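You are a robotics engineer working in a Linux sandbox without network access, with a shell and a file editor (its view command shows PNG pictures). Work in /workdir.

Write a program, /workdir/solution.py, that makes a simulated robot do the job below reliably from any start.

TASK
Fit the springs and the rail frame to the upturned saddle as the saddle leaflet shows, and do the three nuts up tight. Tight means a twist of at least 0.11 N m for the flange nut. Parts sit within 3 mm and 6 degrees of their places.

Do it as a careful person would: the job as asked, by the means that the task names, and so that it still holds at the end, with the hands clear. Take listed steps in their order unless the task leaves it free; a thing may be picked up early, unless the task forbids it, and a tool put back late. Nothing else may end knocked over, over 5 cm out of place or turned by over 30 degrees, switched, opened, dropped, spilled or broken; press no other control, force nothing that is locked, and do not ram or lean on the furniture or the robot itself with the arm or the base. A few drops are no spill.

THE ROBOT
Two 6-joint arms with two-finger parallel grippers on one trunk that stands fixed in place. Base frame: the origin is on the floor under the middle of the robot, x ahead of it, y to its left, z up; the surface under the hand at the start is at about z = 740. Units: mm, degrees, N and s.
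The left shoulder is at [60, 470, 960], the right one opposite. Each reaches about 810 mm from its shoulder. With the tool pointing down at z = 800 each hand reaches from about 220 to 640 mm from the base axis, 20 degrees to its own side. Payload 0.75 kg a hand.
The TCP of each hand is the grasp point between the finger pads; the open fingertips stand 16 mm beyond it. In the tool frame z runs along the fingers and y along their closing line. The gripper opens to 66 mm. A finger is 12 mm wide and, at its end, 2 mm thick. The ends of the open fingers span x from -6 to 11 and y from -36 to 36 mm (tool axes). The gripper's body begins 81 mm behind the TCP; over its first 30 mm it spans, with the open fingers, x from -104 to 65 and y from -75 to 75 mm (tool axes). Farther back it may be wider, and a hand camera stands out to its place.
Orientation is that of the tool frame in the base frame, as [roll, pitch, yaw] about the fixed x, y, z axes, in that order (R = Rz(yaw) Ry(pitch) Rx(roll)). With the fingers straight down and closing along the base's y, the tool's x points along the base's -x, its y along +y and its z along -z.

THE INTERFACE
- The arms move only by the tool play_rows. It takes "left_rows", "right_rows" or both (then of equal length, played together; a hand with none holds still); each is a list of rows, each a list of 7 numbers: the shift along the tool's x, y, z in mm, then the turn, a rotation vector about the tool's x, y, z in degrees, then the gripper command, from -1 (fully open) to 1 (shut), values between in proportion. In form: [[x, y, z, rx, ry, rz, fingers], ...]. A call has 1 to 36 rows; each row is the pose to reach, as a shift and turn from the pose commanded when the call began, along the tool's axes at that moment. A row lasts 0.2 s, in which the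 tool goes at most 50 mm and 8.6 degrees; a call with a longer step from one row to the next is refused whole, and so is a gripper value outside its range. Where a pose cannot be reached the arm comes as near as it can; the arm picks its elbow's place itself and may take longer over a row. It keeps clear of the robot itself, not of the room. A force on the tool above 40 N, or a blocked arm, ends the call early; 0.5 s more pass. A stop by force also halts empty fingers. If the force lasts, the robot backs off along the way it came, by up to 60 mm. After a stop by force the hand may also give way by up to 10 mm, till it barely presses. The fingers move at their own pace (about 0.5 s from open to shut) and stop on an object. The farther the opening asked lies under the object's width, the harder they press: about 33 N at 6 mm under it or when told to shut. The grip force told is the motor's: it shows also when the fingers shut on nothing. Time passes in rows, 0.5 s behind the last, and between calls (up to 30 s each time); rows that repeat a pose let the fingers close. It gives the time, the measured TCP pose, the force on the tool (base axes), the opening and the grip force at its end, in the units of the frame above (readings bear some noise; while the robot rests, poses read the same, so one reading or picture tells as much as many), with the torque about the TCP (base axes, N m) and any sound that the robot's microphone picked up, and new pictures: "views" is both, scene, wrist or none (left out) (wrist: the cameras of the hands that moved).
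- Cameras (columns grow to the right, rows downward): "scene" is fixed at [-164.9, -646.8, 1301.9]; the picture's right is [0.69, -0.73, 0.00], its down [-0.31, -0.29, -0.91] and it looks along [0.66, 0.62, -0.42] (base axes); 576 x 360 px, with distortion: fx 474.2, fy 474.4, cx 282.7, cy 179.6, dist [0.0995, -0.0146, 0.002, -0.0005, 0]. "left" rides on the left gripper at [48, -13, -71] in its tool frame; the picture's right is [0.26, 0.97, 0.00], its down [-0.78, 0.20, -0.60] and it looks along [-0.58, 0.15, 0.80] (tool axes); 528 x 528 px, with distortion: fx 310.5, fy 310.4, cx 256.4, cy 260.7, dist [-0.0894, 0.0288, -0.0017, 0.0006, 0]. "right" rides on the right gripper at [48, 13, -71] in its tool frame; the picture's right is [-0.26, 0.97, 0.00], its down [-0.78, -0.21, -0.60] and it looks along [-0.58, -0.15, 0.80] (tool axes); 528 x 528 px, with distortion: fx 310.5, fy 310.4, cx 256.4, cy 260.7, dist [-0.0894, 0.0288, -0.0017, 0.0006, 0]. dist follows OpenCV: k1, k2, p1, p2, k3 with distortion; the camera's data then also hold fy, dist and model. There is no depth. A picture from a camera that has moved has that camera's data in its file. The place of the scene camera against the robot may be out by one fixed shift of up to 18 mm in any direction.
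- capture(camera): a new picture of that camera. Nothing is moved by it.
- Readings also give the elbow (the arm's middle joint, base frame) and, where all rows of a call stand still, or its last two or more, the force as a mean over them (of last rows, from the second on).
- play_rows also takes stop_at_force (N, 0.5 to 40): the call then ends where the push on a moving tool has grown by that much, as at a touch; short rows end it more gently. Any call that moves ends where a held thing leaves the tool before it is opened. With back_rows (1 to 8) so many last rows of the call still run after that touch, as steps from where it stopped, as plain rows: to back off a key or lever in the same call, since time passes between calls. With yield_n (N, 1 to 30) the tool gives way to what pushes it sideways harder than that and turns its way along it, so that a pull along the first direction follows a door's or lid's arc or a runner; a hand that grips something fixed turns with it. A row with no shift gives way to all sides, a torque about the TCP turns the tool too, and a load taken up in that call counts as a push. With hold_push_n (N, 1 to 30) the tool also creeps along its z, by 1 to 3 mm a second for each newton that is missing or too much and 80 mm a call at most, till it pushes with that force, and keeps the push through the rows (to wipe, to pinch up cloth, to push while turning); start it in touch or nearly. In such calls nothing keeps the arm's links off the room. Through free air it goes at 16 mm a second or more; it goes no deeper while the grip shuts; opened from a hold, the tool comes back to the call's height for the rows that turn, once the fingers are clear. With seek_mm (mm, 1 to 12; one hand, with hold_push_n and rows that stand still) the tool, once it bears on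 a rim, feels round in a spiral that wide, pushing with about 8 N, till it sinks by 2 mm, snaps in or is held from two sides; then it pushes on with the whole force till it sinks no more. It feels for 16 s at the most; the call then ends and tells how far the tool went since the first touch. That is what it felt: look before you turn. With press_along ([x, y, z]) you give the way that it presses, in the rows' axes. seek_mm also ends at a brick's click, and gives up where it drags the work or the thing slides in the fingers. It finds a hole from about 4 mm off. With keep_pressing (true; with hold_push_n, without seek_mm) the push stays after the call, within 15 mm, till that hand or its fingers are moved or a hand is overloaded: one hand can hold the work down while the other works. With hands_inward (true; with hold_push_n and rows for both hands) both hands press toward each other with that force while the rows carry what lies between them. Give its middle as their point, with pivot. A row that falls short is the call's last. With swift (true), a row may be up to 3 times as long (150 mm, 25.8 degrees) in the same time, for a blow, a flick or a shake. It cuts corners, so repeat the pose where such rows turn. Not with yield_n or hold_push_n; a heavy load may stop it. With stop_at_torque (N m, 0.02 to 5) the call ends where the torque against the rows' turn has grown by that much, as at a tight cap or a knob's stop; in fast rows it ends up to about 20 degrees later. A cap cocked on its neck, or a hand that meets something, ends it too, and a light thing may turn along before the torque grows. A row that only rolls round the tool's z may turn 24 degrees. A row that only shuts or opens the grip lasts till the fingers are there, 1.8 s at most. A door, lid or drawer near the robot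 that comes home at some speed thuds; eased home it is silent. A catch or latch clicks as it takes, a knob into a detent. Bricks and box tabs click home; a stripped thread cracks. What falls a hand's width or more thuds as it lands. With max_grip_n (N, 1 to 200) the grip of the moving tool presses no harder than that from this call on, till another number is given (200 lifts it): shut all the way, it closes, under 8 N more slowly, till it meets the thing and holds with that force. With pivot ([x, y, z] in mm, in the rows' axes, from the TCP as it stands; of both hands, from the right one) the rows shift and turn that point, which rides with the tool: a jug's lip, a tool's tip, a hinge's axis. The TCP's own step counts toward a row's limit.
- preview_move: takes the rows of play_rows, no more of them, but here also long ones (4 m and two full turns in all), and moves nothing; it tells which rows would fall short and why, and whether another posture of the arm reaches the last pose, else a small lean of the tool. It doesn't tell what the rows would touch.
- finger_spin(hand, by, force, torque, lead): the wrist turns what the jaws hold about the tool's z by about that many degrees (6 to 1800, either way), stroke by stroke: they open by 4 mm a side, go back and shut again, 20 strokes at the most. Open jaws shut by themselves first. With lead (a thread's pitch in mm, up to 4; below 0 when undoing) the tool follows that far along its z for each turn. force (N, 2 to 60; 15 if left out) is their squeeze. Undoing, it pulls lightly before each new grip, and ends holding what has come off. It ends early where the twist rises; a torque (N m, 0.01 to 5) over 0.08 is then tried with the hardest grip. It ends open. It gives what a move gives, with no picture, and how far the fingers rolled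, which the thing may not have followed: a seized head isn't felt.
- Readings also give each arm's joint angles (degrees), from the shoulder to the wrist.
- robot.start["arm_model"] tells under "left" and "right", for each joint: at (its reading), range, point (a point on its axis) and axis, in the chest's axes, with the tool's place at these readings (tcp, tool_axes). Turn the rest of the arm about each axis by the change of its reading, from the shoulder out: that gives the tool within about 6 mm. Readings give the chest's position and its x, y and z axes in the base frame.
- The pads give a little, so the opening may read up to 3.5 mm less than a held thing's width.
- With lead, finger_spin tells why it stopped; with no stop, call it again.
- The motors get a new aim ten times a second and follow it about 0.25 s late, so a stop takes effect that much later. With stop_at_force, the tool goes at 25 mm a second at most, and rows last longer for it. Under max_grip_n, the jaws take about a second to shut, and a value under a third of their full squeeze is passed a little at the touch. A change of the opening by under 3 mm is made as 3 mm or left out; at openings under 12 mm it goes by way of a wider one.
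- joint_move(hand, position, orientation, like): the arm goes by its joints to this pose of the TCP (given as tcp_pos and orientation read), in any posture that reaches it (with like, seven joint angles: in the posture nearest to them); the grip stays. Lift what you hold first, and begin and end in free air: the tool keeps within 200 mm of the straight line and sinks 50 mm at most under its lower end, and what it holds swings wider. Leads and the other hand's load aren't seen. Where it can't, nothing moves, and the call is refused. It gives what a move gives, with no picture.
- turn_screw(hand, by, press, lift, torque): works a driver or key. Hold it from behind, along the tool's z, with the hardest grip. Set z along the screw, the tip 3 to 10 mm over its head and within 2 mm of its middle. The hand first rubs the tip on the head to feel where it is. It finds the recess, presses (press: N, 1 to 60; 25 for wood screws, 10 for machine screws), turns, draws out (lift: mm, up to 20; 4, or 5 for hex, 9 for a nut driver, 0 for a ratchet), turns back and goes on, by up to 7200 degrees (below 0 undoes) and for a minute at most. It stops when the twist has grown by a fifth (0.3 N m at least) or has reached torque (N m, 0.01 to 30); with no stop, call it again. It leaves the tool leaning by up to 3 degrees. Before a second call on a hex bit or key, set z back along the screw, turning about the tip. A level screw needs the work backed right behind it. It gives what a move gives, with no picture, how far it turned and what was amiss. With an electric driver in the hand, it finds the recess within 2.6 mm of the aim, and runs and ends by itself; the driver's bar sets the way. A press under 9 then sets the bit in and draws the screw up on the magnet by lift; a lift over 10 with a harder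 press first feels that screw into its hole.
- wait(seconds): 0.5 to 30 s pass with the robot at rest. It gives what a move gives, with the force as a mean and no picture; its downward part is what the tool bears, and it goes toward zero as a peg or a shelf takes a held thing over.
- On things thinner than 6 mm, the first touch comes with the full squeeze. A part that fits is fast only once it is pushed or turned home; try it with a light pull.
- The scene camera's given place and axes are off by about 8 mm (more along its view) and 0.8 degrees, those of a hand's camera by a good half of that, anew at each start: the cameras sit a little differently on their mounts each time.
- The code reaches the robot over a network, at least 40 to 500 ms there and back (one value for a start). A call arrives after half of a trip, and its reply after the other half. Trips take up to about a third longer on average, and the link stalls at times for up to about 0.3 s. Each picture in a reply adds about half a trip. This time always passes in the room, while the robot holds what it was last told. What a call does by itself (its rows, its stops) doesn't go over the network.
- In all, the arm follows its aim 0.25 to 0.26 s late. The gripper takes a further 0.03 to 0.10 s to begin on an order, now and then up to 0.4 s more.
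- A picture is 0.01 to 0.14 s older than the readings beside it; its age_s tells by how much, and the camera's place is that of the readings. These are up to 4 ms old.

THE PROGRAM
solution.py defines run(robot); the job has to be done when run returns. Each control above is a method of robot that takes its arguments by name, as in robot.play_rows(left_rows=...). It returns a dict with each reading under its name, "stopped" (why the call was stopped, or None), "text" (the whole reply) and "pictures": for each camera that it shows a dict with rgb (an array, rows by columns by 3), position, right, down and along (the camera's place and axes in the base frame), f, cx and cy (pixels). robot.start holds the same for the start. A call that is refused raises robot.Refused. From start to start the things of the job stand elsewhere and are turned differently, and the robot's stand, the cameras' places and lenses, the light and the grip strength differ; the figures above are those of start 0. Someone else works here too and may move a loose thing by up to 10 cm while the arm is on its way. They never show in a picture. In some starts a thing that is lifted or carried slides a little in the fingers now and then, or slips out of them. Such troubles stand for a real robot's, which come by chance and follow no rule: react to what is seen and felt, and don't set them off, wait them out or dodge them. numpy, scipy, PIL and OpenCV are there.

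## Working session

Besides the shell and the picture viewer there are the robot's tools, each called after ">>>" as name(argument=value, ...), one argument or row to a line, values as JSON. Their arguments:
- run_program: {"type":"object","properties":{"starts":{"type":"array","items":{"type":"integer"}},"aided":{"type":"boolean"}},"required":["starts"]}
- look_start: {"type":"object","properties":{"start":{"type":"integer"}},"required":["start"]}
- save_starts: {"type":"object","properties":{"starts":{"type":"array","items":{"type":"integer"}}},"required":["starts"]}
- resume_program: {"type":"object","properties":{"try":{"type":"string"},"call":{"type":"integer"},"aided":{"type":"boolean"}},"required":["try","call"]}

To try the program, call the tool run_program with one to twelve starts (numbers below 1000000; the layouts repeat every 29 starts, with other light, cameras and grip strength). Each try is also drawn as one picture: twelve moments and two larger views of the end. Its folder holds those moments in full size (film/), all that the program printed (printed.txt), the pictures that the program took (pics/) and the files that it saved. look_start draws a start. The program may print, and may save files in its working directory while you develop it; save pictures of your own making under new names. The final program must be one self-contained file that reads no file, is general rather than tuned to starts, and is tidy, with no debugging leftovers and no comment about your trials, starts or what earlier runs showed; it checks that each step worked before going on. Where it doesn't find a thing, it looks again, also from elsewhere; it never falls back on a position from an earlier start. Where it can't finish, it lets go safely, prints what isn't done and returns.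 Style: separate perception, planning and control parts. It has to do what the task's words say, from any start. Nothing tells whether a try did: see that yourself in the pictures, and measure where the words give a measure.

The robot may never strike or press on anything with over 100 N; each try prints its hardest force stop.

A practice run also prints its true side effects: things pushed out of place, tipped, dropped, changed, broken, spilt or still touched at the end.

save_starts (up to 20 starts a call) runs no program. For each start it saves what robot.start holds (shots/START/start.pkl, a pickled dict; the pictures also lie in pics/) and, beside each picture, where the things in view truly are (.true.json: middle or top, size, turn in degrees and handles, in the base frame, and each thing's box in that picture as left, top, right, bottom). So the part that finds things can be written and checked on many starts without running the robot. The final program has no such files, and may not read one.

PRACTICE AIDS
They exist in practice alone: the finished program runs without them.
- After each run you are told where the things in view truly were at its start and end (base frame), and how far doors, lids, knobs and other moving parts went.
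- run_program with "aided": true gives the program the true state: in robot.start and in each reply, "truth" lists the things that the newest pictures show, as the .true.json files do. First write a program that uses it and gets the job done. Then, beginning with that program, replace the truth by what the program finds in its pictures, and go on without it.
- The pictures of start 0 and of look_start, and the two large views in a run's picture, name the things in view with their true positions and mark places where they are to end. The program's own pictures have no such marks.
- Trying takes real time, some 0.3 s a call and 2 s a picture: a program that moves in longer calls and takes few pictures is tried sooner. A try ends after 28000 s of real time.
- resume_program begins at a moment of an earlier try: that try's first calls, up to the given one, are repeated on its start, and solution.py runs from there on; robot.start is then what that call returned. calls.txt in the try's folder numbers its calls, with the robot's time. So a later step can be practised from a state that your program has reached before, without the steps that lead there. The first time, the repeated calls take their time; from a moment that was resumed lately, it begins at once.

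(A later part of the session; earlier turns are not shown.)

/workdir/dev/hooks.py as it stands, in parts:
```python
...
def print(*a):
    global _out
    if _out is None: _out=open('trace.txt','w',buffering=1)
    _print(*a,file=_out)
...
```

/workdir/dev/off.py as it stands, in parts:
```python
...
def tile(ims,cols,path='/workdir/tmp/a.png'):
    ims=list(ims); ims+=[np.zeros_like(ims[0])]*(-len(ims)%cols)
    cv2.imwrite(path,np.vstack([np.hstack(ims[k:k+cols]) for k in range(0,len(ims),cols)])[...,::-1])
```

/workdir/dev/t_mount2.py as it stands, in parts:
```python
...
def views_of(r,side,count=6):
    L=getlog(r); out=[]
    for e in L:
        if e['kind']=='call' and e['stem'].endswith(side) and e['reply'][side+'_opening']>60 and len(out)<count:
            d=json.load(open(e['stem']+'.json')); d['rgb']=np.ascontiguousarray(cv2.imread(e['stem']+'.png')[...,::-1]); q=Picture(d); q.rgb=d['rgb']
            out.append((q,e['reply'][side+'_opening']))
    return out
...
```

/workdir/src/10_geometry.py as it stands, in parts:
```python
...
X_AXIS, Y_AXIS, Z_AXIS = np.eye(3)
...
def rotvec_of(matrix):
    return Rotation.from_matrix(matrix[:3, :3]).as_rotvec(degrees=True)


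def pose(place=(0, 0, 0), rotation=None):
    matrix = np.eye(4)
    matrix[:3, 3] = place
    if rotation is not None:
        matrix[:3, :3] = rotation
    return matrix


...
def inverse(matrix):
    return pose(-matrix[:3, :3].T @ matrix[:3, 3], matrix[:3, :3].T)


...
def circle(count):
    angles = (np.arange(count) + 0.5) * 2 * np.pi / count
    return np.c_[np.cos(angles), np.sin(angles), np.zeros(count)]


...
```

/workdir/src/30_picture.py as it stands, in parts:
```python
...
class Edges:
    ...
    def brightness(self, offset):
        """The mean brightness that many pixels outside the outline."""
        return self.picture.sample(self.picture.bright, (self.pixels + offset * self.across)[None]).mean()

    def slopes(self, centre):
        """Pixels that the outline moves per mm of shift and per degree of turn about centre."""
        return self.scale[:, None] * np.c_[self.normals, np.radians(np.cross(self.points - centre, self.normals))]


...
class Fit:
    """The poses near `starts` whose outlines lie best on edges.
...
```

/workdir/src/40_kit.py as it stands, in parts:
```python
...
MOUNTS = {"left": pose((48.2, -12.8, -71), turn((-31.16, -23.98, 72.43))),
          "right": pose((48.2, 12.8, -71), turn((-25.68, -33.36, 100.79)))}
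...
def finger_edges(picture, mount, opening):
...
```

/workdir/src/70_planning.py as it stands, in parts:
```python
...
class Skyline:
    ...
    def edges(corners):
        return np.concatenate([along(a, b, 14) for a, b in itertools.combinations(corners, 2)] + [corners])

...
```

```bash
cd /workdir && cat src/90_job.py; cat runs/049_start276/trace.txt | cut -c1-220 | head -150
```

```text
# ======================================================================================
# The job
# ======================================================================================


class Job:
    PATIENCE = 8        # setbacks in one step
    OVERVIEWS = [(450, 40), (450, -80), (450, 160), (520, 0), (400, -40)]       # base frame
    SIGHTS = {"left": [(-120, 130), (70, 130), (70, 310), (-120, 330)],
              "right": [(-120, -60), (80, -40), (70, -240), (-100, -300)]}
    CLOSE_SIGHTS = [(x, y) for x, ys in ((-165, range(-360, 361, 144)), (-25, range(360, -361, -144)),
                                         (115, range(-360, 361, 144))) for y in ys]
    LOOKS = ((FRAME,), (LARGE_SPRING,), (LOWER_CUP, UPPER_CUP), (BRACE,), (NOSE_SPRING,), (NUT,))

    def __init__(self, robot):
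        self.scene = Scene()
        self.arms = [Arm(robot, side, self.scene) for side in ("left", "right")]
        self.steps, self.slack_nuts = leaflet_steps(), []
        self.handling, self.surveyed, self.trouble = None, False, None

    def undone(self):
        return ([f"the {step.name} is not fitted" for step in self.steps]
                + [f"the {step.name} is not tight" for step, _ in self.slack_nuts])

    def run(self):
        setbacks = 0
        while self.undone() and setbacks < self.PATIENCE:
            try:
                if setbacks:
                    self.recover()
                self.handling = None
                if self.steps:
                    self.fit_next(setbacks)
                else:
                    self.tighten_next(setbacks)
                setbacks = 0
            except (Setback, np.linalg.LinAlgError) as setback:
                print(f"Setback: {setback}.")
                setbacks, self.surveyed = setbacks + 1, False
                if self.handling:
                    arm, aimed = self.handling.arm, self.handling.aimed
                    self.scene.shunned.append((arm, aimed))
                    self.trouble = on_floor(arm.tip if arm.held else carry(aimed, FINGERTIP))
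        self.stand_clear()

    # ---- looking

    def orient(self, arm):
        """Finds the board from above, if the arm has lost it or not yet seen it."""
        if arm.oriented:
            return
        arm.errors = ArmErrors(arm.linkage, arm.mount, np.eye(4))
        known = [carry(inverse(other.errors.base), (-25, 20, 0))[:2] for other in self.arms if other.oriented]
        for index, (x, y) in enumerate(known + self.OVERVIEWS):
            tool = viewpoint(arm, np.array([x, y, TABLE_Z + 30]), 330, 20 * (index % 3))
            if tool is not None and not arm.oriented:
                arm.jump(tool)
                arm.look(place=False)
                arm.find_board()
        if not arm.oriented:
            raise Setback("the saddle cannot be found")

    def survey(self, effort, known=()):
        """Finds the loose parts anew; looks closer, and from other sides, while one that is needed is missing."""
        pictures = []
        for arm in self.arms:
            self.make_room(arm)
            if not arm.oriented:
                self.orient(arm)
                pictures.append(arm.see())
            pictures += self.view(arm, [(x, y, 10) for x, y in self.SIGHTS[arm.side]], 300, 0)
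        trouble = self.trouble if effort else None
        if trouble is not None:
            pictures += self.close_views(trouble)
        self.scene.loose = list(known)
        self.list_parts(pictures, trouble)
        for arm, sign in zip(self.arms, (1, -1)):
            if any(self.missing(kinds) > 0 for kinds in self.LOOKS):
                self.make_room(arm)
                sights = [(x, y, 10) for x, y in self.CLOSE_SIGHTS if sign * y > 0]
                pictures = pictures[-14:] + self.view(arm, sights, 230, (30, -30, 0)[effort % 3])
                self.list_parts(pictures, None)
        self.surveyed = True

    def list_parts(self, pictures, trouble):
        """Lists the needed parts that the pictures show plainly; for the rest, looks closely wherever they may be."""
        scene = self.scene
        leads = {kinds: scene.discover(kinds[0], pictures, self.missing(kinds)) for kinds in self.LOOKS if self.missing(kinds) > 0}
        for kinds, guesses in leads.items():
            for guess in guesses[:self.missing(kinds) + 1]:
                if self.missing(kinds) > 0 and not scene.overlaps(guess):
                    pictures = pictures + self.close_views(guess.middle)
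                    scene.discover_near(kinds[0], pictures, self.missing(kinds), guess.middle, 45)
            if self.missing(kinds) > 0 and trouble is not None:
                scene.discover_near(kinds[0], pictures, self.missing(kinds), trouble, 110)

    def close_views(self, point):
        """Pictures of a point from above and from two sides."""
        for arm in sorted(self.arms, key=lambda arm: length(arm.shoulder - point) + length(arm.tip - point) / 2):
            self.make_room(arm)
            self.orient(arm)
            pictures = [picture for turn_by, lean in ((-55, 15), (0, -5), (55, 15))
                        for picture in self.view(arm, [point], 190, turn_by, lean)]
            if pictures:
                return pictures
        return [arm.look()]

    def view(self, arm, points, distance, turn_by=0.0, lean=-5.0):
        tools = [viewpoint(arm, np.array(point, float), distance, turn_by, lean) for point in points]
        balls, arm.grip = self.scene.obstacles(), -1.0
        return [arm.travel(tool, 15, look=True) for tool in tools
                if tool is not None and clearance(arm.hand, tool, (FULL_OPENING,), balls) > 12]

    def inspect(self, part):
        """Looks closely, from several sides, for a part that may be on the saddle. Gives its pose, or None."""
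        where, top = None, part.top
        if not part.sharp:
            return self.scene.find_on_saddle(part, self.close_views(top))
        arms = sorted(self.arms, key=lambda arm: length(arm.tip - top))
        for arm, (distance, turn_by) in itertools.product(arms, ((165, 0), (185, 45))):
            self.make_room(arm)
            self.orient(arm)
            for picture in self.view(arm, [top], distance, turn_by):
                seen = self.scene.find_on_saddle(part, [picture])
                if seen is not None and sits(seen, part.pose):
                    return seen
                if seen is not None and seen[2, 3] > part.pose[2, 3] - 2:
                    where = seen
        return where

    def missing(self, kinds):
        return sum(step.kind in kinds for step in self.steps) - sum(part.kind in kinds for part in self.scene.loose)

    # ---- working

    def fit_next(self, effort):
        step, misplaced = self.steps[0], []
        if step.tried and effort:
            part = Part(step.kind, self.scene.saddle.pose @ step.place)
            part.pose = self.inspect(part)
            if self.accept(step, part):
                return
            misplaced = [] if part.pose is None else [part]
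        if not self.surveyed or not any(part.kind is step.kind for part in self.scene.loose):
            self.survey(effort, misplaced)
        part, picture = self.bring(step, misplaced or self.parts_for(step))
        part.pose = shifted(part.pose, (self.scene.saddle.pose @ step.place - part.pose)[:3, 3])
        part.pose = self.scene.find_on_saddle(part, [picture] + ([] if part.sharp else self.close_views(part.top)))
        if not self.accept(step, part):
            raise Setback(f"the {step.name} is not seen in its place")

    def parts_for(self, step):
        """The loose parts that will do for a step; if none lies the right way up, one is turned over."""
        kinds = next(kinds for kinds in self.LOOKS if step.kind in kinds)
        for _ in range(4):
            parts = [part for part in self.scene.loose if part.kind is step.kind and part.upright]
            spares = [part for part in self.scene.loose
                      if part.kind is step.kind or (part.kind in kinds and self.missing([part.kind]) < 0)]
            if parts:
                return parts
            move = plan_tipping(self.scene, self.arms, [part for part in spares if part.kind in TIPPING_GRIPS])
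            if move is None:
                break
            self.take(move).tip_out()
            spot = on_floor(move.goal[:3, 3])
            self.scene.discover_near(kinds[0], self.close_views(spot), 1, spot, 70)
        raise Setback(f"no {step.kind.name} is found that can be put the right way up")

    def bring(self, step, parts):
        """Puts one of the parts on the saddle, if need be by way of rests on the board. Gives it, and a picture of it."""
        for _ in range(4):
            place = raised(self.scene.saddle.pose @ step.place, step.drop)
            plan = plan_move(self.scene, self.arms, parts, place, step.gates[0] + 12)
            if plan is None:
                break
            move, direct = plan
            handling = self.take(move)
            if direct:
                return handling.part, handling.put_on(step)
            handling.set_down(move.goal)
        raise Setback(f"the {step.kind.name} cannot be brought to its place")

    def take(self, move):
        self.make_room(move.arm)
        self.handling = Handling(move)
        self.handling.take()
        return self.handling

    def accept(self, step, part):
        """Counts the step as done if the part was seen in its place, and tells whether it was."""
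        if part.pose is None or not sits(part.pose, self.scene.saddle.pose @ step.place):
            return False
        self.scene.add_fitted(part, step.place)
        self.steps.remove(step)
        if part.kind is NUT:
            self.slack_nuts.append((step, part))
        return True

    def tighten_next(self, effort):
        step, nut = self.slack_nuts[0]
        for arm in self.arms:
            if not arm.oriented:
                self.make_room(arm)
                self.orient(arm)
        if effort and self.inspect(nut) is None:
            self.scene.fitted.remove(nut)
            self.trouble = on_floor(nut.middle)
            self.steps.append(self.slack_nuts.pop(0)[0])
            raise Setback(f"the {step.name} is not there any more")
        strokes = Strokes(self.scene, self.arms, nut)
        if np.isinf(strokes.cost):
            raise Setback(f"the {step.name} cannot be reached")
        self.make_room(strokes.arm)
        tightening = Tightening(strokes, nut)
        tightening.run()
        self.slack_nuts.pop(0)
        print(f"The {step.name} is tight: the twist reads {tightening.twist:.2f} N m.")

    # ---- keeping out of the way

    def park(self, arm):
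        home = tool_at(np.array([300.0, 380.0 if arm.side == "left" else -380.0, 990.0]), 0)
        if length((arm.linkage.tool(arm.joints) - home)[:3, 3]) < 60:
            return
        if arm.oriented:
            arm.travel(arm.errors.base @ home, 25)
        else:
            arm.jump(arm.errors.base @ home)

    def make_room(self, arm):
        for other in self.arms:
            if other is not arm:
                self.park(other)

    def recover(self):
        """Frees both hands and lifts them clear of the work."""
        for arm in self.arms:
            if arm.held and self.handling.gripped:
                arm.rise(max(140 - (arm.tool @ arm.hold)[2, 3], 12))
                self.orient(arm)
                self.set_aside(arm)
            elif arm.held or arm.grip > 0.9:
                arm.held = None
                arm.set_opening(min(arm.opening + 14, FULL_OPENING))
            if arm.lag.astray or arm.tip[2] < 135:
                arm.rise(max(135 - arm.tip[2], 10))

    def set_aside(self, arm):
        move = self.handling.move

        def cost(berth):
            return berth.leaving[self.arms.index(arm), move.family] + length((berth.where[:3, 3] - arm.tip)[:2]) / 150

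        berths = [berth.examine(self.scene) for berth in sorted(rests(self.scene, move.source), key=cost)[:6]]
        self.handling.set_down(move.goal_at(min(berths + [move.source], key=cost)))

    def stand_clear(self):
        for _ in range(3):
            try:
                self.recover()
                for arm in self.arms:
                    self.park(arm)
                return
            except (Setback, np.linalg.LinAlgError) as setback:
                print(f"Setback: {setback}.")


def run(robot):
    job = Job(robot)
    job.run()
    undone = job.undone()
    print("Not done: " + "; ".join(undone) + "." if undone else "The saddle is assembled and its three nuts are tight.")
STEP fit lower spring cup on the far stud c0 t0 rt1
JOB survey c0 t0 rt1
  jump r c1 t2 rt2 tip [300.8 -378.3 989.3] err [1.0 1.7 -0.8 -0.1 0.7 0.0]
  jump l c2 t3 rt3 tip [397.1 97.8 995.0] err [-2.2 1.9 4.0 -0.1 -0.1 0.2]
  see#3 left share 0.85 n 639 d [-0.1 -0.1 -0.0 -0.1 0.0 0.0] |u| 1.4 sd [0.60 0.39 0.38] saddle [-0.1 -0.4 0.1]
  l c4 t7 rt7 tip [-151.8 161.6 203.2] err [1.7 -1.3 -0.5 0.1 0.1 0.0] q [-49 -65 80 1 78 -4] F [5 -5 0] tw 0.01 op 66.0
  see#4 left share 0.82 n 683 d [4.3 4.9 -0.7 0.1 -0.1 0.0] |u| 2.9 sd [0.43 0.42 0.34] saddle [-0.0 -0.5 0.1]
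  l c5 t10 rt10 tip [14.1 165.3 199.2] err [-1.4 2.3 0.1 0.1 0.1 -0.1] q [-35 -43 45 1 86 -4] F [-2 2 -1] tw -0.04 op 66.0
  see#5 left share 0.85 n 340 d [-0.4 -1.7 -0.2 -0.1 0.1 0.0] |u| 1.0 sd [0.61 0.51 0.24] saddle [0.0 -0.4 0.1]
  l c6 t13 rt12 tip [25.3 322.6 202.8] err [0.8 0.8 -1.0 0.2 0.2 0.1] q [-18 -53 61 1 85 -4] F [-6 2 -3] tw -0.04 op 66.0
  see#6 left share 0.99 n 114 d [-0.2 -0.9 -0.7 -0.1 0.1 -0.1] |u| 0.9 sd [0.99 0.76 0.47] saddle [0.0 -0.4 0.1]
  l c7 t17 rt15 tip [-164.2 344.0 201.4] err [0.0 -1.6 -2.6 0.1 0.1 -0.1] q [-25 -87 107 1 72 -6] F [6 -2 -0] tw 0.02 op 66.0
  see#7 left share 0.88 n 139 d [0.1 0.4 -0.2 -0.1 0.1 -0.1] |u| 0.7 sd [1.17 0.79 1.33] saddle [0.0 -0.4 0.1]
  jump r c8 t19 rt17 tip [382.6 -54.9 987.7] err [-1.3 -1.9 4.1 0.5 -0.2 -0.2]
  see#9 right share 0.83 n 633 d [0.0 0.1 -0.0 0.0 -0.0 0.0] |u| 0.8 sd [0.47 0.43 0.35] saddle [0.1 -0.2 0.1]
  r c10 t23 rt21 tip [-150.2 -104.4 206.5] err [-0.1 -3.3 -0.5 -0.2 0.1 -0.0] q [54 -53 59 1 88 -1] F [-5 -8 -4] tw 0.04 op 66.0
  see#10 right share 0.77 n 660 d [0.5 -0.8 -0.1 -0.1 -0.1 0.0] |u| 0.6 sd [0.44 0.46 0.41] saddle [0.1 -0.1 0.1]
  r c11 t26 rt24 tip [2.8 -106.0 184.1] err [-1.3 -0.6 -3.0 -0.1 0.1 0.1] q [41 -41 44 1 77 -1] F [-1 0 -2] tw 0.04 op 66.0
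  see#11 right share 0.80 n 342 d [0.1 0.8 -0.4 0.1 -0.0 -0.0] |u| 0.6 sd [0.47 0.41 0.41] saddle [0.1 -0.0 0.1]
  r c12 t29 rt26 tip [23.8 -261.9 207.6] err [-0.1 -0.0 0.6 -0.0 0.1 -0.2] q [26 -45 46 1 93 -1] F [9 4 2] tw 0.01 op 66.0
  see#12 right share 0.82 n 222 d [0.4 -1.0 -0.2 -0.1 -0.1 -0.1] |u| 0.9 sd [0.70 0.81 0.34] saddle [0.1 0.0 0.1]
  r c13 t32 rt29 tip [-144.8 -324.4 205.3] err [0.3 -0.5 -1.8 -0.1 0.0 -0.1] q [29 -80 98 1 77 -1] F [1 -0 -1] tw -0.02 op 66.0
  see#13 right share 0.89 n 175 d [-0.0 -0.5 0.2 -0.1 -0.0 0.0] |u| 0.3 sd [1.00 0.72 1.13] saddle [0.1 0.0 0.1]
  SIGHTED lower spring cup far 2 l[-95 190 12]t0:0.93 u[-95 330 8]t0:0.81 u[-20 330 8]t0:0.80 l[-20 190 12]t0:0.85 u[-224 -334 7]t1:0.26
  FOUND lower spring cup [-95.4 189.5 8.0] [0 0 -0]
  FOUND upper spring cup [-95.4 329.7 4.0] [-0 0 0]
  r c14 t37 rt33 tip [-175.8 -390.8 240.8] err [0.6 0.6 -0.6 -0.0 0.3 0.4] q [19 -96 107 1 78 18] F [3 1 0] tw 0.02 op 66.0
PLAN lower spring cup left cost 1.0+1.5 pitch 15->15 yaw -105->15 from [-95.4 189.5 8.0] to [35.0 80.1 28.0]
  l c15 t41 rt36 tip [-94.0 189.3 61.9] err [0.9 -0.3 0.8 0.0 -0.3 -0.0] q [-34 -54 95 -19 43 86] F [5 -2 0] tw -0.09 op 66.0
  see#15 left share 0.78 n 592 d [2.7 -1.1 -1.2 -0.2 0.2 -0.2] |u| 1.7 sd [0.18 0.10 0.22] saddle [-0.0 -0.1 0.1]
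    fit(pin_down) #15 share 0.78 n 119 d [0.0 -0.0 0.1 -0.5 0.2 -0.0] at [-95.4 189.5 8.1] tilt [0.2 0.5]
    fit(_resight) #15 share 0.76 n 119 d [-0.0 0.0 0.0 0.0 0.0 0.0] at [-95.4 189.6 8.0] tilt [0.0 0.0]
  l c16 t44 rt39 tip [-95.8 189.7 23.8] err [-0.5 0.2 1.7 -0.1 -0.2 -0.2] q [-35 -50 97 -21 38 89] F [-0 -1 -2] tw -0.00 op 54.1
  see#16 left share 0.78 n 440 d [0.3 -0.3 0.1 -0.0 -0.0 -0.0] |u| 0.7 sd [0.13 0.09 0.18] saddle [-0.0 0.0 0.1]
    fit(pin_down) #16 share 0.78 n 120 d [-0.0 0.0 0.1 -0.3 0.1 -0.0] at [-95.4 189.6 8.1] tilt [0.1 0.3]
    fit(_resight) #16 share 0.26 n 106 d [-2.3 -0.6 0.0 0.0 0.0 0.0] at [-98.5 183.4 0.0] tilt [0.0 0.0]
    fit(_resight) #16 share 0.77 n 120 d [0.0 0.0 0.0 0.0 0.0 0.0] at [-95.4 189.6 8.0] tilt [0.0 0.0]
  l c17 t46 rt43 tip [-94.3 188.7 8.4] err [1.0 -0.8 2.5 -0.3 -0.1 0.0] q [-35 -47 97 -22 36 90] F [-5 2 1] tw 0.03 op 54.1
  l c18 t48 rt48 tip [-94.2 188.8 8.3] err [1.1 -0.7 2.4 -0.2 -0.1 0.3] q [-35 -48 97 -22 36 90] F [-2 2 0] tw -0.02 op 53.8
  l c19 t49 rt55 tip [-94.1 188.8 8.3] err [1.3 -0.8 2.4 -0.1 -0.1 0.4] q [-35 -47 97 -22 36 89] F [-3 2 4] tw -0.03 op 54.3
  set_opening 0 c20 t51 rt60 -> 39.6 gf 32.9
  l c21 t53 rt63 tip [-95.7 189.1 38.1] err [-0.8 0.3 -0.3 -0.0 0.0 0.0] q [-35 -52 97 -20 40 87] F [-4 2 -1] tw 0.01 op 39.6
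  see#21 left share 0.73 n 273 d [-2.0 0.3 0.1 0.1 0.4 0.2] |u| 2.5 sd [0.27 0.43 0.38] saddle [0.1 0.0 0.0]
    fit(_find_in_hand) #21 share 0.17 n 112 d [0.1 -0.2 0.3 0.9 -0.3 -0.0] at [-97.6 189.7 38.1] tilt [0.2 -1.0]
    fit(_find_in_hand) #21 share 0.30 n 114 d [2.0 3.2 4.0 3.5 -2.0 -1.1] at [-95.8 193.1 41.9] tilt [-1.6 -3.5]
    IN HAND hold [1.1 0.0 2.2 0.1 0.1 0.1]
  l c22 t59 rt68 tip [35.5 80.2 131.5] err [-0.8 0.2 0.5 0.0 0.2 0.1] q [-45 -32 40 14 72 -61] F [-10 10 -3] tw -0.01 op 39.6
  _thread [84.2]
  _align [88.7, 0.7]
  l c23 t61 rt71 tip [35.7 79.4 117.5] err [-0.5 -0.1 0.5 -0.3 -0.1 0.1] q [-45 -31 41 14 69 -62] F [-2 1 -0] tw -0.01 op 39.6
  see#23 left share 0.78 n 174 d [-1.8 -0.8 0.9 -0.3 -0.1 -0.1] |u| 1.5 sd [0.67 0.41 0.44] saddle [0.2 -0.2 0.0]
    fit(_find_in_hand) #23 share 0.22 n 110 d [-0.1 0.2 0.3 0.2 -0.3 -0.0] at [33.3 78.6 118.4] tilt [-0.5 0.3]
    fit(_find_in_hand) #23 share 0.35 n 112 d [-4.1 -0.2 4.2 1.1 3.4 -1.7] at [29.3 78.2 122.3] tilt [3.2 -0.6]
    IN HAND False hold [1.1 0.0 2.2 0.1 0.1 0.1] miss [1.7 1.4 -90.1 0.5 0.1 -0.1]
  l c24 t62 rt73 tip [35.0 79.4 118.9] err [-1.3 0.2 -0.1 -0.0 0.4 -0.1] q [-45 -31 41 15 69 -62] F [-9 8 -2] tw -0.01 op 39.6
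  see#24 left share 0.80 n 173 d [-0.2 -0.3 0.2 -0.0 -0.0 -0.0] |u| 0.7 sd [0.56 0.33 0.35] saddle [0.2 -0.3 -0.0]
    fit(_find_in_hand) #24 share 0.24 n 110 d [0.2 0.2 0.2 0.1 0.3 -0.0] at [34.5 79.3 118.9] tilt [-0.1 0.3]
    fit(_find_in_hand) #24 share 0.36 n 112 d [-3.9 0.0 4.1 0.9 4.1 -1.8] at [30.4 79.0 122.9] tilt [3.6 -0.5]
    IN HAND True hold [1.1 0.0 2.2 0.1 0.1 0.1] miss [0.8 0.7 -90.8 0.4 0.4 -0.0]
  l c25 t64 rt75 tip [35.9 78.3 120.8] err [-0.6 -0.6 1.3 -0.2 0.2 0.0] q [-45 -31 41 15 69 -62] F [-4 6 -0] tw 0.02 op 39.6
  see#25 left share 0.80 n 176 d [-0.1 -0.1 0.1 0.0 -0.0 -0.0] |u| 0.5 sd [0.49 0.28 0.33] saddle [0.2 -0.3 -0.0]
    fit(_find_in_hand) #25 share 0.20 n 110 d [-0.1 0.1 0.3 0.2 -0.7 0.0] at [35.2 78.1 120.9] tilt [-1.4 0.4]
    fit(_find_in_hand) #25 share 0.34 n 111 d [-3.8 0.0 3.8 0.8 3.2 -1.5] at [31.5 78.1 124.4] tilt [2.5 -0.2]
    IN HAND False hold [1.1 0.0 2.2 0.1 0.1 0.1] miss [-0.2 1.6 -92.5 0.6 0.7 -0.0]
  l c26 t65 rt77 tip [37.0 78.9 118.9] err [0.2 0.1 -2.2 0.1 -0.1 -0.0] q [-45 -31 41 15 69 -62] F [10 -12 1] tw 0.03 op 39.6
  see#26 left share 0.78 n 173 d [-0.1 0.0 0.0 -0.0 0.0 0.0] |u| 0.5 sd [0.45 0.26 0.34] saddle [0.2 -0.4 -0.1]
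    fit(_find_in_hand) #26 share 0.20 n 110 d [0.1 0.2 0.3 0.4 -0.1 0.0] at [36.5 78.9 118.9] tilt [-1.1 -0.0]
    fit(_find_in_hand) #26 share 0.33 n 112 d [-3.8 0.1 3.8 0.7 3.0 -1.3] at [32.6 78.8 122.4] tilt [1.9 -0.3]
    IN HAND False hold [1.1 0.0 2.2 0.1 0.1 0.1] miss [-1.2 0.8 -90.6 0.4 1.0 -0.0]
  _dip [15.4]
  l c27 t68 rt83 tip [36.8 78.7 113.2] err [1.5 -1.9 9.7 -0.8 -0.8 -0.0] q [-45 -31 41 15 69 -62] F [-1 1 6] tw 0.03 op 39.6
  see#27 left share 0.80 n 170 d [0.0 -0.1 0.3 -0.0 -0.0 -0.0] |u| 0.6 sd [0.47 0.30 0.33] saddle [0.1 -0.5 -0.1]
    fit(_find_in_hand) #27 share 0.21 n 110 d [-0.2 0.1 0.4 0.2 -0.3 -0.0] at [36.1 78.6 113.6] tilt [-1.1 -0.1]
    fit(_find_in_hand) #27 share 0.35 n 111 d [-3.8 0.1 3.8 0.9 3.6 -1.7] at [32.5 78.6 117.0] tilt [2.8 -0.8]
    IN HAND True hold [1.1 0.0 2.2 0.1 0.1 0.1] miss [-1.1 0.9 -85.2 0.1 0.8 -0.1]
  l c28 t70 rt85 tip [36.3 79.6 113.7] err [-0.5 0.9 -6.8 0.2 0.0 -0.0] q [-45 -31 41 15 69 -62] F [14 -13 -1] tw 0.01 op 39.6
  _align [88.7, 0.7]
  l c29 t72 rt88 tip [37.6 79.4 115.8] err [0.2 0.2 -1.1 0.1 0.0 -0.0] q [-45 -30 39 15 70 -61] F [7 -6 1] tw -0.01 op 39.6
  see#29 left share 0.79 n 170 d [-0.2 -0.0 0.4 0.0 0.0 0.0] |u| 0.7 sd [0.45 0.29 0.37] saddle [0.1 -0.5 -0.1]
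    fit(_find_in_hand) #29 share 0.23 n 110 d [-0.4 -0.0 0.4 0.2 -0.6 -0.0] at [36.4 79.2 116.2] tilt [-0.5 -0.3]
    fit(_find_in_hand) #29 share 0.33 n 112 d [-4.1 -0.3 4.0 1.6 3.3 -2.0] at [32.7 79.0 119.9] tilt [3.3 -1.7]
    IN HAND False hold [1.1 0.0 2.2 0.1 0.1 0.1] miss [-1.6 0.1 -87.8 -0.1 -0.0 0.0]
  _dip [12.6]
  l c30 t74 rt93 tip [37.0 79.8 113.6] err [1.0 -1.0 10.2 -0.6 -0.6 -0.0] q [-45 -30 39 15 70 -61] F [-12 11 2] tw 0.01 op 39.6
  see#30 left share 0.80 n 170 d [-0.1 -0.2 -0.1 -0.0 -0.0 -0.0] |u| 0.6 sd [0.44 0.29 0.32] saddle [-0.0 -0.5 -0.2]
    fit(_find_in_hand) #30 share 0.22 n 110 d [-0.2 0.0 0.3 0.3 -0.9 -0.0] at [36.2 79.5 113.5] tilt [-0.7 -0.6]
    fit(_find_in_hand) #30 share 0.38 n 111 d [-3.9 -0.1 4.1 1.1 4.0 -1.9] at [32.5 79.3 117.4] tilt [4.3 -1.4]
    IN HAND True hold [1.1 0.0 2.2 0.1 0.1 0.1] miss [-1.3 -0.0 -85.2 -0.3 -0.3 0.0]
  l c31 t76 rt96 tip [37.2 79.5 118.0] err [0.3 -0.1 -2.5 0.1 -0.1 -0.2] q [-45 -30 39 15 71 -61] F [9 -8 -0] tw -0.03 op 39.6
  _align [88.7, 0.7]
  l c32 t78 rt99 tip [33.7 79.5 113.8] err [-1.5 0.8 -3.1 0.3 0.3 0.0] q [-45 -30 40 15 70 -61] F [-1 0 -2] tw -0.01 op 39.6
  see#32 left share 0.80 n 170 d [0.1 -0.1 0.3 -0.0 -0.0 -0.0] |u| 0.4 sd [0.42 0.28 0.34] saddle [-0.0 -0.5 -0.2]
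    fit(_find_in_hand) #32 share 0.23 n 110 d [-0.2 -0.1 0.3 0.5 -0.6 -0.0] at [33.1 79.2 114.1] tilt [-0.3 -0.8]
    fit(_find_in_hand) #32 share 0.37 n 112 d [-3.6 0.2 3.8 0.8 3.7 -1.6] at [29.7 79.5 117.6] tilt [4.0 -1.2]
    IN HAND True hold [1.1 0.0 2.2 0.1 0.1 0.1] miss [1.8 0.1 -85.8 -0.3 -0.2 0.0]
  l c33 t79 rt101 tip [36.1 77.4 120.0] err [0.8 -1.2 3.1 -0.1 -0.3 -0.2] q [-45 -30 39 15 70 -61] F [7 -8 2] tw 0.00 op 39.6
  see#33 left share 0.80 n 174 d [-0.2 0.1 -0.1 0.0 0.0 0.0] |u| 0.5 sd [0.40 0.26 0.33] saddle [-0.0 -0.6 -0.2]
    fit(_find_in_hand) #33 share 0.22 n 110 d [-0.2 0.2 0.4 0.1 -0.5 -0.0] at [35.2 77.5 120.0] tilt [-0.8 -0.0]
    fit(_find_in_hand) #33 share 0.34 n 112 d [-3.5 0.2 3.7 0.6 3.4 -1.4] at [31.9 77.6 123.3] tilt [3.2 -0.6]
    IN HAND False hold [1.1 0.0 2.2 0.1 0.1 0.1] miss [-0.3 1.9 -91.7 0.1 0.2 0.2]
  l c34 t81 rt103 tip [35.7 77.7 119.9] err [0.1 -0.4 -0.0 -0.1 0.0 0.0] q [-45 -30 39 15 71 -61] F [2 -1 -1] tw -0.01 op 39.6
  see#34 left share 0.81 n 174 d [0.1 -0.0 0.1 -0.0 -0.0 0.0] |u| 0.4 sd [0.37 0.24 0.31] saddle [-0.0 -0.6 -0.2]
    fit(_find_in_hand) #34 share 0.23 n 110 d [-0.3 0.2 0.5 -0.0 -0.4 -0.0] at [35.0 77.8 120.1] tilt [-0.5 0.1]
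    fit(_find_in_hand) #34 share 0.36 n 112 d [-4.1 -0.2 4.3 1.3 4.2 -2.0] at [31.2 77.3 123.9] tilt [4.0 -1.4]
    IN HAND True hold [1.1 0.0 2.2 0.1 0.1 0.1] miss [-0.1 1.7 -91.6 0.0 0.1 0.1]
  _dip [16.4]
  l c35 t84 rt109 tip [36.0 78.1 113.0] err [2.0 -1.4 9.6 -0.7 -0.7 0.0] q [-45 -30 39 15 71 -61] F [-9 9 3] tw -0.00 op 39.6
  see#35 left share 0.79 n 169 d [-0.1 -0.1 0.2 0.0 -0.0 -0.0] |u| 0.6 sd [0.40 0.29 0.31] saddle [0.0 -0.4 -0.2]
    fit(_find_in_hand) #35 share 0.20 n 110 d [0.1 0.2 0.3 0.2 -0.5 -0.0] at [35.4 78.1 113.2] tilt [-0.2 -0.6]
    fit(_find_in_hand) #35 share 0.36 n 112 d [-3.7 0.1 3.9 0.9 3.4 -1.6] at [31.7 78.0 116.8] tilt [3.6 -1.4]
    IN HAND True hold [1.1 0.0 2.2 0.1 0.1 0.1] miss [-0.2 1.6 -85.0 -0.4 -0.3 0.1]
  l c36 t86 rt111 tip [36.1 77.9 119.0] err [0.2 -0.2 -1.4 0.1 0.0 0.0] q [-45 -30 38 15 72 -61] F [8 -7 0] tw -0.04 op 39.6
  _align [88.7, 0.7]
  l c37 t87 rt113 tip [34.8 79.5 114.6] err [-1.8 -0.6 -2.3 -0.0 0.3 -0.0] q [-45 -30 40 14 70 -61] F [-5 5 -3] tw 0.00 op 39.6
  see#37 left share 0.79 n 170 d [0.1 0.1 -0.1 0.0 -0.0 0.0] |u| 0.4 sd [0.39 0.28 0.34] saddle [-0.0 -0.4 -0.2]
    fit(_find_in_hand) #37 share 0.22 n 110 d [-0.0 0.2 0.3 0.3 -0.6 -0.0] at [34.3 79.6 114.5] tilt [-0.4 -0.3]
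    fit(_find_in_hand) #37 share 0.37 n 111 d [-3.8 0.1 4.1 0.7 3.9 -1.6] at [30.5 79.6 118.3] tilt [4.2 -0.8]
    IN HAND True hold [1.1 0.0 2.2 0.1 0.1 0.1] miss [0.8 -0.0 -86.1 -0.0 -0.3 -0.0]
  l c38 t89 rt115 tip [36.5 80.7 115.6] err [-0.0 0.7 -1.4 0.0 0.2 -0.1] q [-44 -30 40 14 70 -61] F [-1 2 -2] tw -0.02 op 39.6
  see#38 left share 0.79 n 169 d [-0.0 -0.2 0.1 -0.0 -0.0 -0.0] |u| 0.6 sd [0.36 0.26 0.31] saddle [-0.0 -0.4 -0.2]
    fit(_find_in_hand) #38 share 0.20 n 110 d [0.2 0.3 0.3 0.2 0.2 -0.0] at [36.2 80.6 115.6] tilt [0.3 -0.1]
    fit(_find_in_hand) #38 share 0.37 n 111 d [-3.7 0.2 4.0 0.7 3.9 -1.6] at [32.3 80.5 119.4] tilt [4.1 -0.8]
    IN HAND True hold [1.1 0.0 2.2 0.1 0.1 0.1] miss [-0.8 -0.9 -87.3 0.0 -0.2 0.1]
  _dip [12.1]
  l c39 t91 rt120 tip [37.2 79.6 112.9] err [2.0 -2.1 9.4 -0.9 -0.9 -0.0] q [-44 -30 40 14 70 -61] F [-1 1 3] tw 0.03 op 39.6
  see#39 left share 0.80 n 169 d [-0.0 0.2 0.2 0.0 -0.0 0.0] |u| 0.7 sd [0.38 0.28 0.31] saddle [-0.0 -0.5 -0.2]
    fit(_find_in_hand) #39 share 0.23 n 109 d [-0.3 0.1 0.4 0.4 -1.6 -0.0] at [36.4 79.7 113.2] tilt [-1.4 -0.4]
    fit(_find_in_hand) #39 share 0.37 n 112 d [-3.7 0.1 4.0 0.7 3.1 -1.4] at [33.0 79.7 116.7] tilt [3.2 -0.7]
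    IN HAND True hold [1.1 0.0 2.2 0.1 0.1 0.1] miss [-1.6 -0.2 -84.8 0.1 -0.1 0.1]
  l c40 t93 rt123 tip [38.1 77.8 121.2] err [0.9 -1.9 0.8 -0.3 -0.0 -0.0] q [-44 -30 38 14 71 -61] F [11 -9 1] tw -0.03 op 39.6
  _align [88.7, 0.7]
  l c41 t95 rt125 tip [38.0 79.3 118.1] err [2.0 1.5 1.2 -0.1 -0.1 -0.1] q [-44 -30 39 14 70 -61] F [-0 1 -0] tw 0.00 op 39.6
  see#41 left share 0.79 n 172 d [-0.0 -0.4 -0.0 -0.1 -0.0 -0.0] |u| 0.6 sd [0.37 0.27 0.36] saddle [-0.1 -0.5 -0.2]
    fit(_find_in_hand) #41 share 0.20 n 110 d [-0.1 0.2 0.6 0.1 0.3 -0.0] at [37.4 78.9 118.4] tilt [0.2 0.1]
    fit(_find_in_hand) #41 share 0.35 n 113 d [-3.7 0.1 3.9 0.8 3.3 -1.5] at [33.8 78.8 121.7] tilt [3.2 -0.6]
    IN HAND True hold [1.1 0.0 2.2 0.1 0.1 0.1] miss [-2.4 0.7 -89.8 0.2 0.1 0.1]
  l c42 t96 rt127 tip [35.9 78.9 117.6] err [-0.2 1.0 0.1 0.4 -0.0 0.1] q [-45 -30 39 14 71 -61] F [-6 6 -2] tw -0.02 op 39.6
  see#42 left share 0.81 n 171 d [0.0 0.1 0.1 -0.0 0.0 0.0] |u| 0.4 sd [0.34 0.25 0.31] saddle [-0.1 -0.5 -0.2]
    fit(_find_in_hand) #42 share 0.22 n 112 d [0.3 0.4 0.4 -0.2 1.1 -0.0] at [35.7 79.2 117.9] tilt [1.6 0.3]
    fit(_find_in_hand) #42 share 0.32 n 112 d [-4.2 -0.7 4.2 1.6 1.9 -1.5] at [31.2 78.2 121.7] tilt [2.3 -1.5]
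    IN HAND False hold [1.1 0.0 2.2 0.1 0.1 0.1] miss [-0.3 0.5 -89.4 0.1 -0.5 -0.1]
  l c43 t98 rt129 tip [37.0 76.6 120.4] err [0.9 -1.1 2.7 -0.3 -0.1 -0.0] q [-44 -30 39 14 71 -61] F [7 -5 1] tw 0.02 op 39.6
  see#43 left share 0.80 n 172 d [-0.2 0.0 -0.1 0.0 0.0 -0.0] |u| 0.4 sd [0.34 0.24 0.32] saddle [-0.1 -0.5 -0.2]
    fit(_find_in_hand) #43 share 0.21 n 110 d [0.1 0.3 0.4 0.0 0.3 -0.0] at [36.5 76.7 120.3] tilt [0.6 0.7]
    fit(_find_in_hand) #43 share 0.35 n 113 d [-3.5 0.2 3.8 0.6 3.2 -1.4] at [32.9 76.7 123.8] tilt [3.6 0.0]
    IN HAND True hold [1.1 0.0 2.2 0.1 0.1 0.1] miss [-1.3 2.9 -92.0 0.7 -0.3 -0.1]
  l c44 t99 rt131 tip [35.7 77.7 120.8] err [-0.6 0.3 0.6 0.0 0.1 0.1] q [-44 -30 39 14 71 -61] F [-10 9 -3] tw -0.01 op 39.6
  see#44 left share 0.82 n 174 d [0.1 -0.0 0.2 -0.0 -0.0 -0.0] |u| 0.5 sd [0.33 0.23 0.31] saddle [-0.1 -0.5 -0.2]
    fit(_find_in_hand) #44 share 0.21 n 108 d [-0.1 0.0 0.3 0.6 -1.6 0.0] at [35.2 77.6 121.0] tilt [-1.1 -0.1]
    fit(_find_in_hand) #44 share 0.34 n 112 d [-3.9 -0.1 4.2 1.0 3.4 -1.7] at [31.4 77.5 124.9] tilt [4.0 -0.6]
```

```bash
cd /workdir/dev && cat > t_m276.py <<'EOF'
from t_mount2 import *
r='049_276'; side='left'
V=views_of(r,side); M=MOUNTS[side]
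def cands(side,views):
    def sight(mount):
        outlines = [finger_edges(picture, mount, opening) for picture, opening in views]
        return [(edges, -edges.slopes(mount[:3, 3])) for edges in outlines]
    def contrast(mount):
        return np.mean([edges.brightness(3) - edges.brightness(-3) for edges, _ in sight(mount)])
    spread = np.diag([3, 3, 3, 0.3, 0.3, 0.3])
    out=[]
    for depth in range(-24,25,6):
        F=Fit(sight,[MOUNTS[side]@pose(depth*Z_AXIS)],spread)
        out.append((depth,F,contrast(F.pose)))
    return out
if __name__=='__main__':
  for side in ('left','right'):
    V=views_of(r,side); M=MOUNTS[side]
    for k in (1,6):
        print(side,k,[o for _,o in V[:k]])
        for d,F,c in cands(side,V[:k]):
            print(d,'share %.2f contrast %.1f'%(F.share,c),f((inverse(M)@F.pose)[:3,3]),f(rotvec_of(inverse(M)@F.pose),2))
EOF
python3 t_m276.py; cat ../runs/049_start276/pics/000_left.json 2>/dev/null || ls ../runs/049_start276/pics | head
```

```text
left 1 [66.0]
-24 share 0.48 contrast 49.3 [-4.1 4.6 -22.2] [-0.14 -0.14 -0.02]
-18 share 0.53 contrast 60.4 [4.3 6.2 -17.9] [-0.03 0.02 -0.13]
-12 share 0.94 contrast 101.3 [0.6 1.8 -4.0] [-0.07 -0.11 -0.31]
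-6 share 0.94 contrast 101.3 [0.6 1.8 -4.0] [-0.07 -0.10 -0.31]
0 share 0.94 contrast 101.3 [0.6 1.8 -3.9] [-0.07 -0.10 -0.31]
6 share 0.94 contrast 101.3 [0.6 1.8 -3.9] [-0.08 -0.09 -0.31]
12 share 0.76 contrast 74.9 [4.1 -0.2 4.5] [0.03 -0.74 0.58]
18 share 0.76 contrast 74.5 [4.0 -0.3 4.6] [0.04 -0.70 0.58]
24 share 0.61 contrast 22.7 [-1.0 -4.7 15.4] [-0.12 0.28 -0.53]
left 6 [66.0, 66.0, 66.0, 66.0, 66.0, 66.0]
-24 share 0.47 contrast 47.5 [-2.6 3.9 -17.4] [-0.17 -0.24 -0.24]
-18 share 0.89 contrast 85.3 [0.7 1.8 -4.1] [-0.14 -0.13 -0.33]
-12 share 0.89 contrast 85.3 [0.7 1.8 -4.1] [-0.14 -0.13 -0.33]
-6 share 0.89 contrast 85.3 [0.6 1.8 -4.1] [-0.14 -0.13 -0.34]
0 share 0.89 contrast 85.3 [0.6 1.8 -4.1] [-0.14 -0.12 -0.33]
6 share 0.89 contrast 85.3 [0.7 1.8 -4.1] [-0.14 -0.13 -0.33]
12 share 0.80 contrast 86.4 [5.2 -0.2 4.3] [-0.08 -1.43 0.52]
18 share 0.80 contrast 86.4 [5.2 -0.2 4.3] [-0.08 -1.43 0.52]
24 share 0.63 contrast 41.9 [-1.2 -4.9 15.6] [-0.22 0.37 -0.58]
right 1 [66.0]
-24 share 0.28 contrast 22.4 [-5.6 0.5 -20.9] [0.07 -0.04 0.16]
-18 share 0.27 contrast 24.3 [-4.8 -1.2 -16.7] [0.11 -0.04 0.18]
-12 share 0.75 contrast 65.2 [3.5 2.6 0.3] [0.02 0.33 0.02]
-6 share 0.75 contrast 65.2 [3.5 2.6 0.3] [0.01 0.32 0.02]
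0 share 0.75 contrast 65.3 [3.6 2.6 0.3] [0.01 0.30 0.01]
6 share 0.75 contrast 65.3 [3.6 2.5 0.4] [0.00 0.29 0.01]
12 share 0.66 contrast 33.1 [1.7 -0.7 9.2] [0.02 0.03 0.22]
18 share 0.87 contrast 48.5 [5.0 -4.3 20.2] [0.06 -0.07 0.29]
24 share 0.87 contrast 48.4 [5.0 -4.3 20.2] [0.05 -0.08 0.29]
right 6 [66.0, 66.0, 66.0, 66.0, 66.0, 66.0]
-24 share 0.29 contrast 22.4 [-5.8 0.7 -22.0] [0.03 -0.08 0.34]
-18 share 0.43 contrast 45.1 [1.3 5.8 -9.7] [0.06 0.14 0.07]
-12 share 0.85 contrast 91.7 [3.3 2.7 0.3] [0.08 0.44 0.01]
-6 share 0.85 contrast 91.7 [3.3 2.7 0.3] [0.07 0.44 0.01]
0 share 0.85 contrast 91.7 [3.3 2.7 0.3] [0.07 0.44 0.01]
6 share 0.85 contrast 91.7 [3.3 2.7 0.3] [0.07 0.44 0.01]
12 share 0.79 contrast 70.5 [-0.8 0.8 7.8] [0.18 1.44 -0.69]
18 share 0.84 contrast 52.6 [5.0 -4.3 20.2] [0.05 -0.10 0.29]
24 share 0.55 contrast 41.6 [1.7 -5.8 25.4] [-0.08 0.70 -0.34]
{"position": [310.1, 203.3, 1104.6], "right": [-0.2527, 0.9674, 0.0136], "down": [0.7837, 0.1964, 0.5893], "along": [0.5674, 0.1596, -0.8078], "f": 310.5, "cx": 256.4, "cy": 260.7, "fy": 310.4, "dist": [-0.0894, 0.0288, -0.0017, 0.0006, 0], "model": "radial", "age_s": 0.032}
```

```bash
cd /workdir/dev && cat > t_m276b.py <<'EOF'
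from t_m276 import *
V=views_of('049_276','left'); C=cands('left',V); good=C[4][1].pose; bad=C[6][1].pose
ims=[]
for q,o in V[:6]:
    im=cv2.resize(q.rgb,None,fx=1,fy=1).copy()
    for m,col in ((good,(0,255,0)),(bad,(255,0,255))):
        E=finger_edges(q,m,o)
        for p in E.pixels: cv2.circle(im,tuple(np.rint(p*8).astype(int)),7,col,-1,cv2.LINE_AA,3)
    ims.append(im)
tile(ims,3)
EOF
python3 t_m276b.py; ls ../runs | awk -F_ '{print $1}' | uniq -c | tr '\n' ' '; ls ../runs/048_start277 ../runs/048_start277/pics | head -40; head -20 ../runs/048_start277/calls.txt | cut -c1-200; nproc
```

```text
      1 003       1 004       1 005       1 006       4 007       1 008       1 009       1 010       2 011       2 012       2 013       1 014       1 015       1 016       1 017       1 018       1 019       6 020       1 021       8 022      12 023      12 024      12 025       2 026      12 027       8 028      12 029       6 030       6 031       6 032      12 033      12 034      12 035       1 036       1 037       1 038       1 039      12 040       2 041       1 042       1 043       4 044       8 045      12 046      12 047      12 048       1 049 ../runs/048_start277:
calls.txt
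film
film.png
pics
printed.txt
solution.py

../runs/048_start277/pics:
000_left.json
000_left.png
000_right.json
000_right.png
000_scene.json
000_scene.png
003_left.json
003_left.png
004_left.json
004_left.png
006_left.json
006_left.png
007_left.json
007_left.png
009_left.json
009_left.png
013_right.json
013_right.png
014_right.json
014_right.png
016_right.json
016_right.png
017_right.json
017_right.png
019_right.json
019_right.png
020_right.json
020_right.png
022_right.json
022_right.png
023_right.json
1 1.5 s joint_move
2 3.1 s joint_move
3 3.9 s play_rows
4 7.3 s play_rows
5 10.2 s play_rows
6 13.2 s play_rows
7 16.7 s play_rows
8 20.4 s play_rows
9 22.1 s joint_move
10 23.0 s play_rows
11 26.2 s play_rows
12 29.6 s play_rows
13 33.0 s play_rows
14 36.2 s play_rows
15 55.2 s play_rows
16 59.0 s play_rows
17 62.9 s play_rows
18 74.2 s play_rows
19 78.0 s play_rows
20 81.8 s play_rows
2
```

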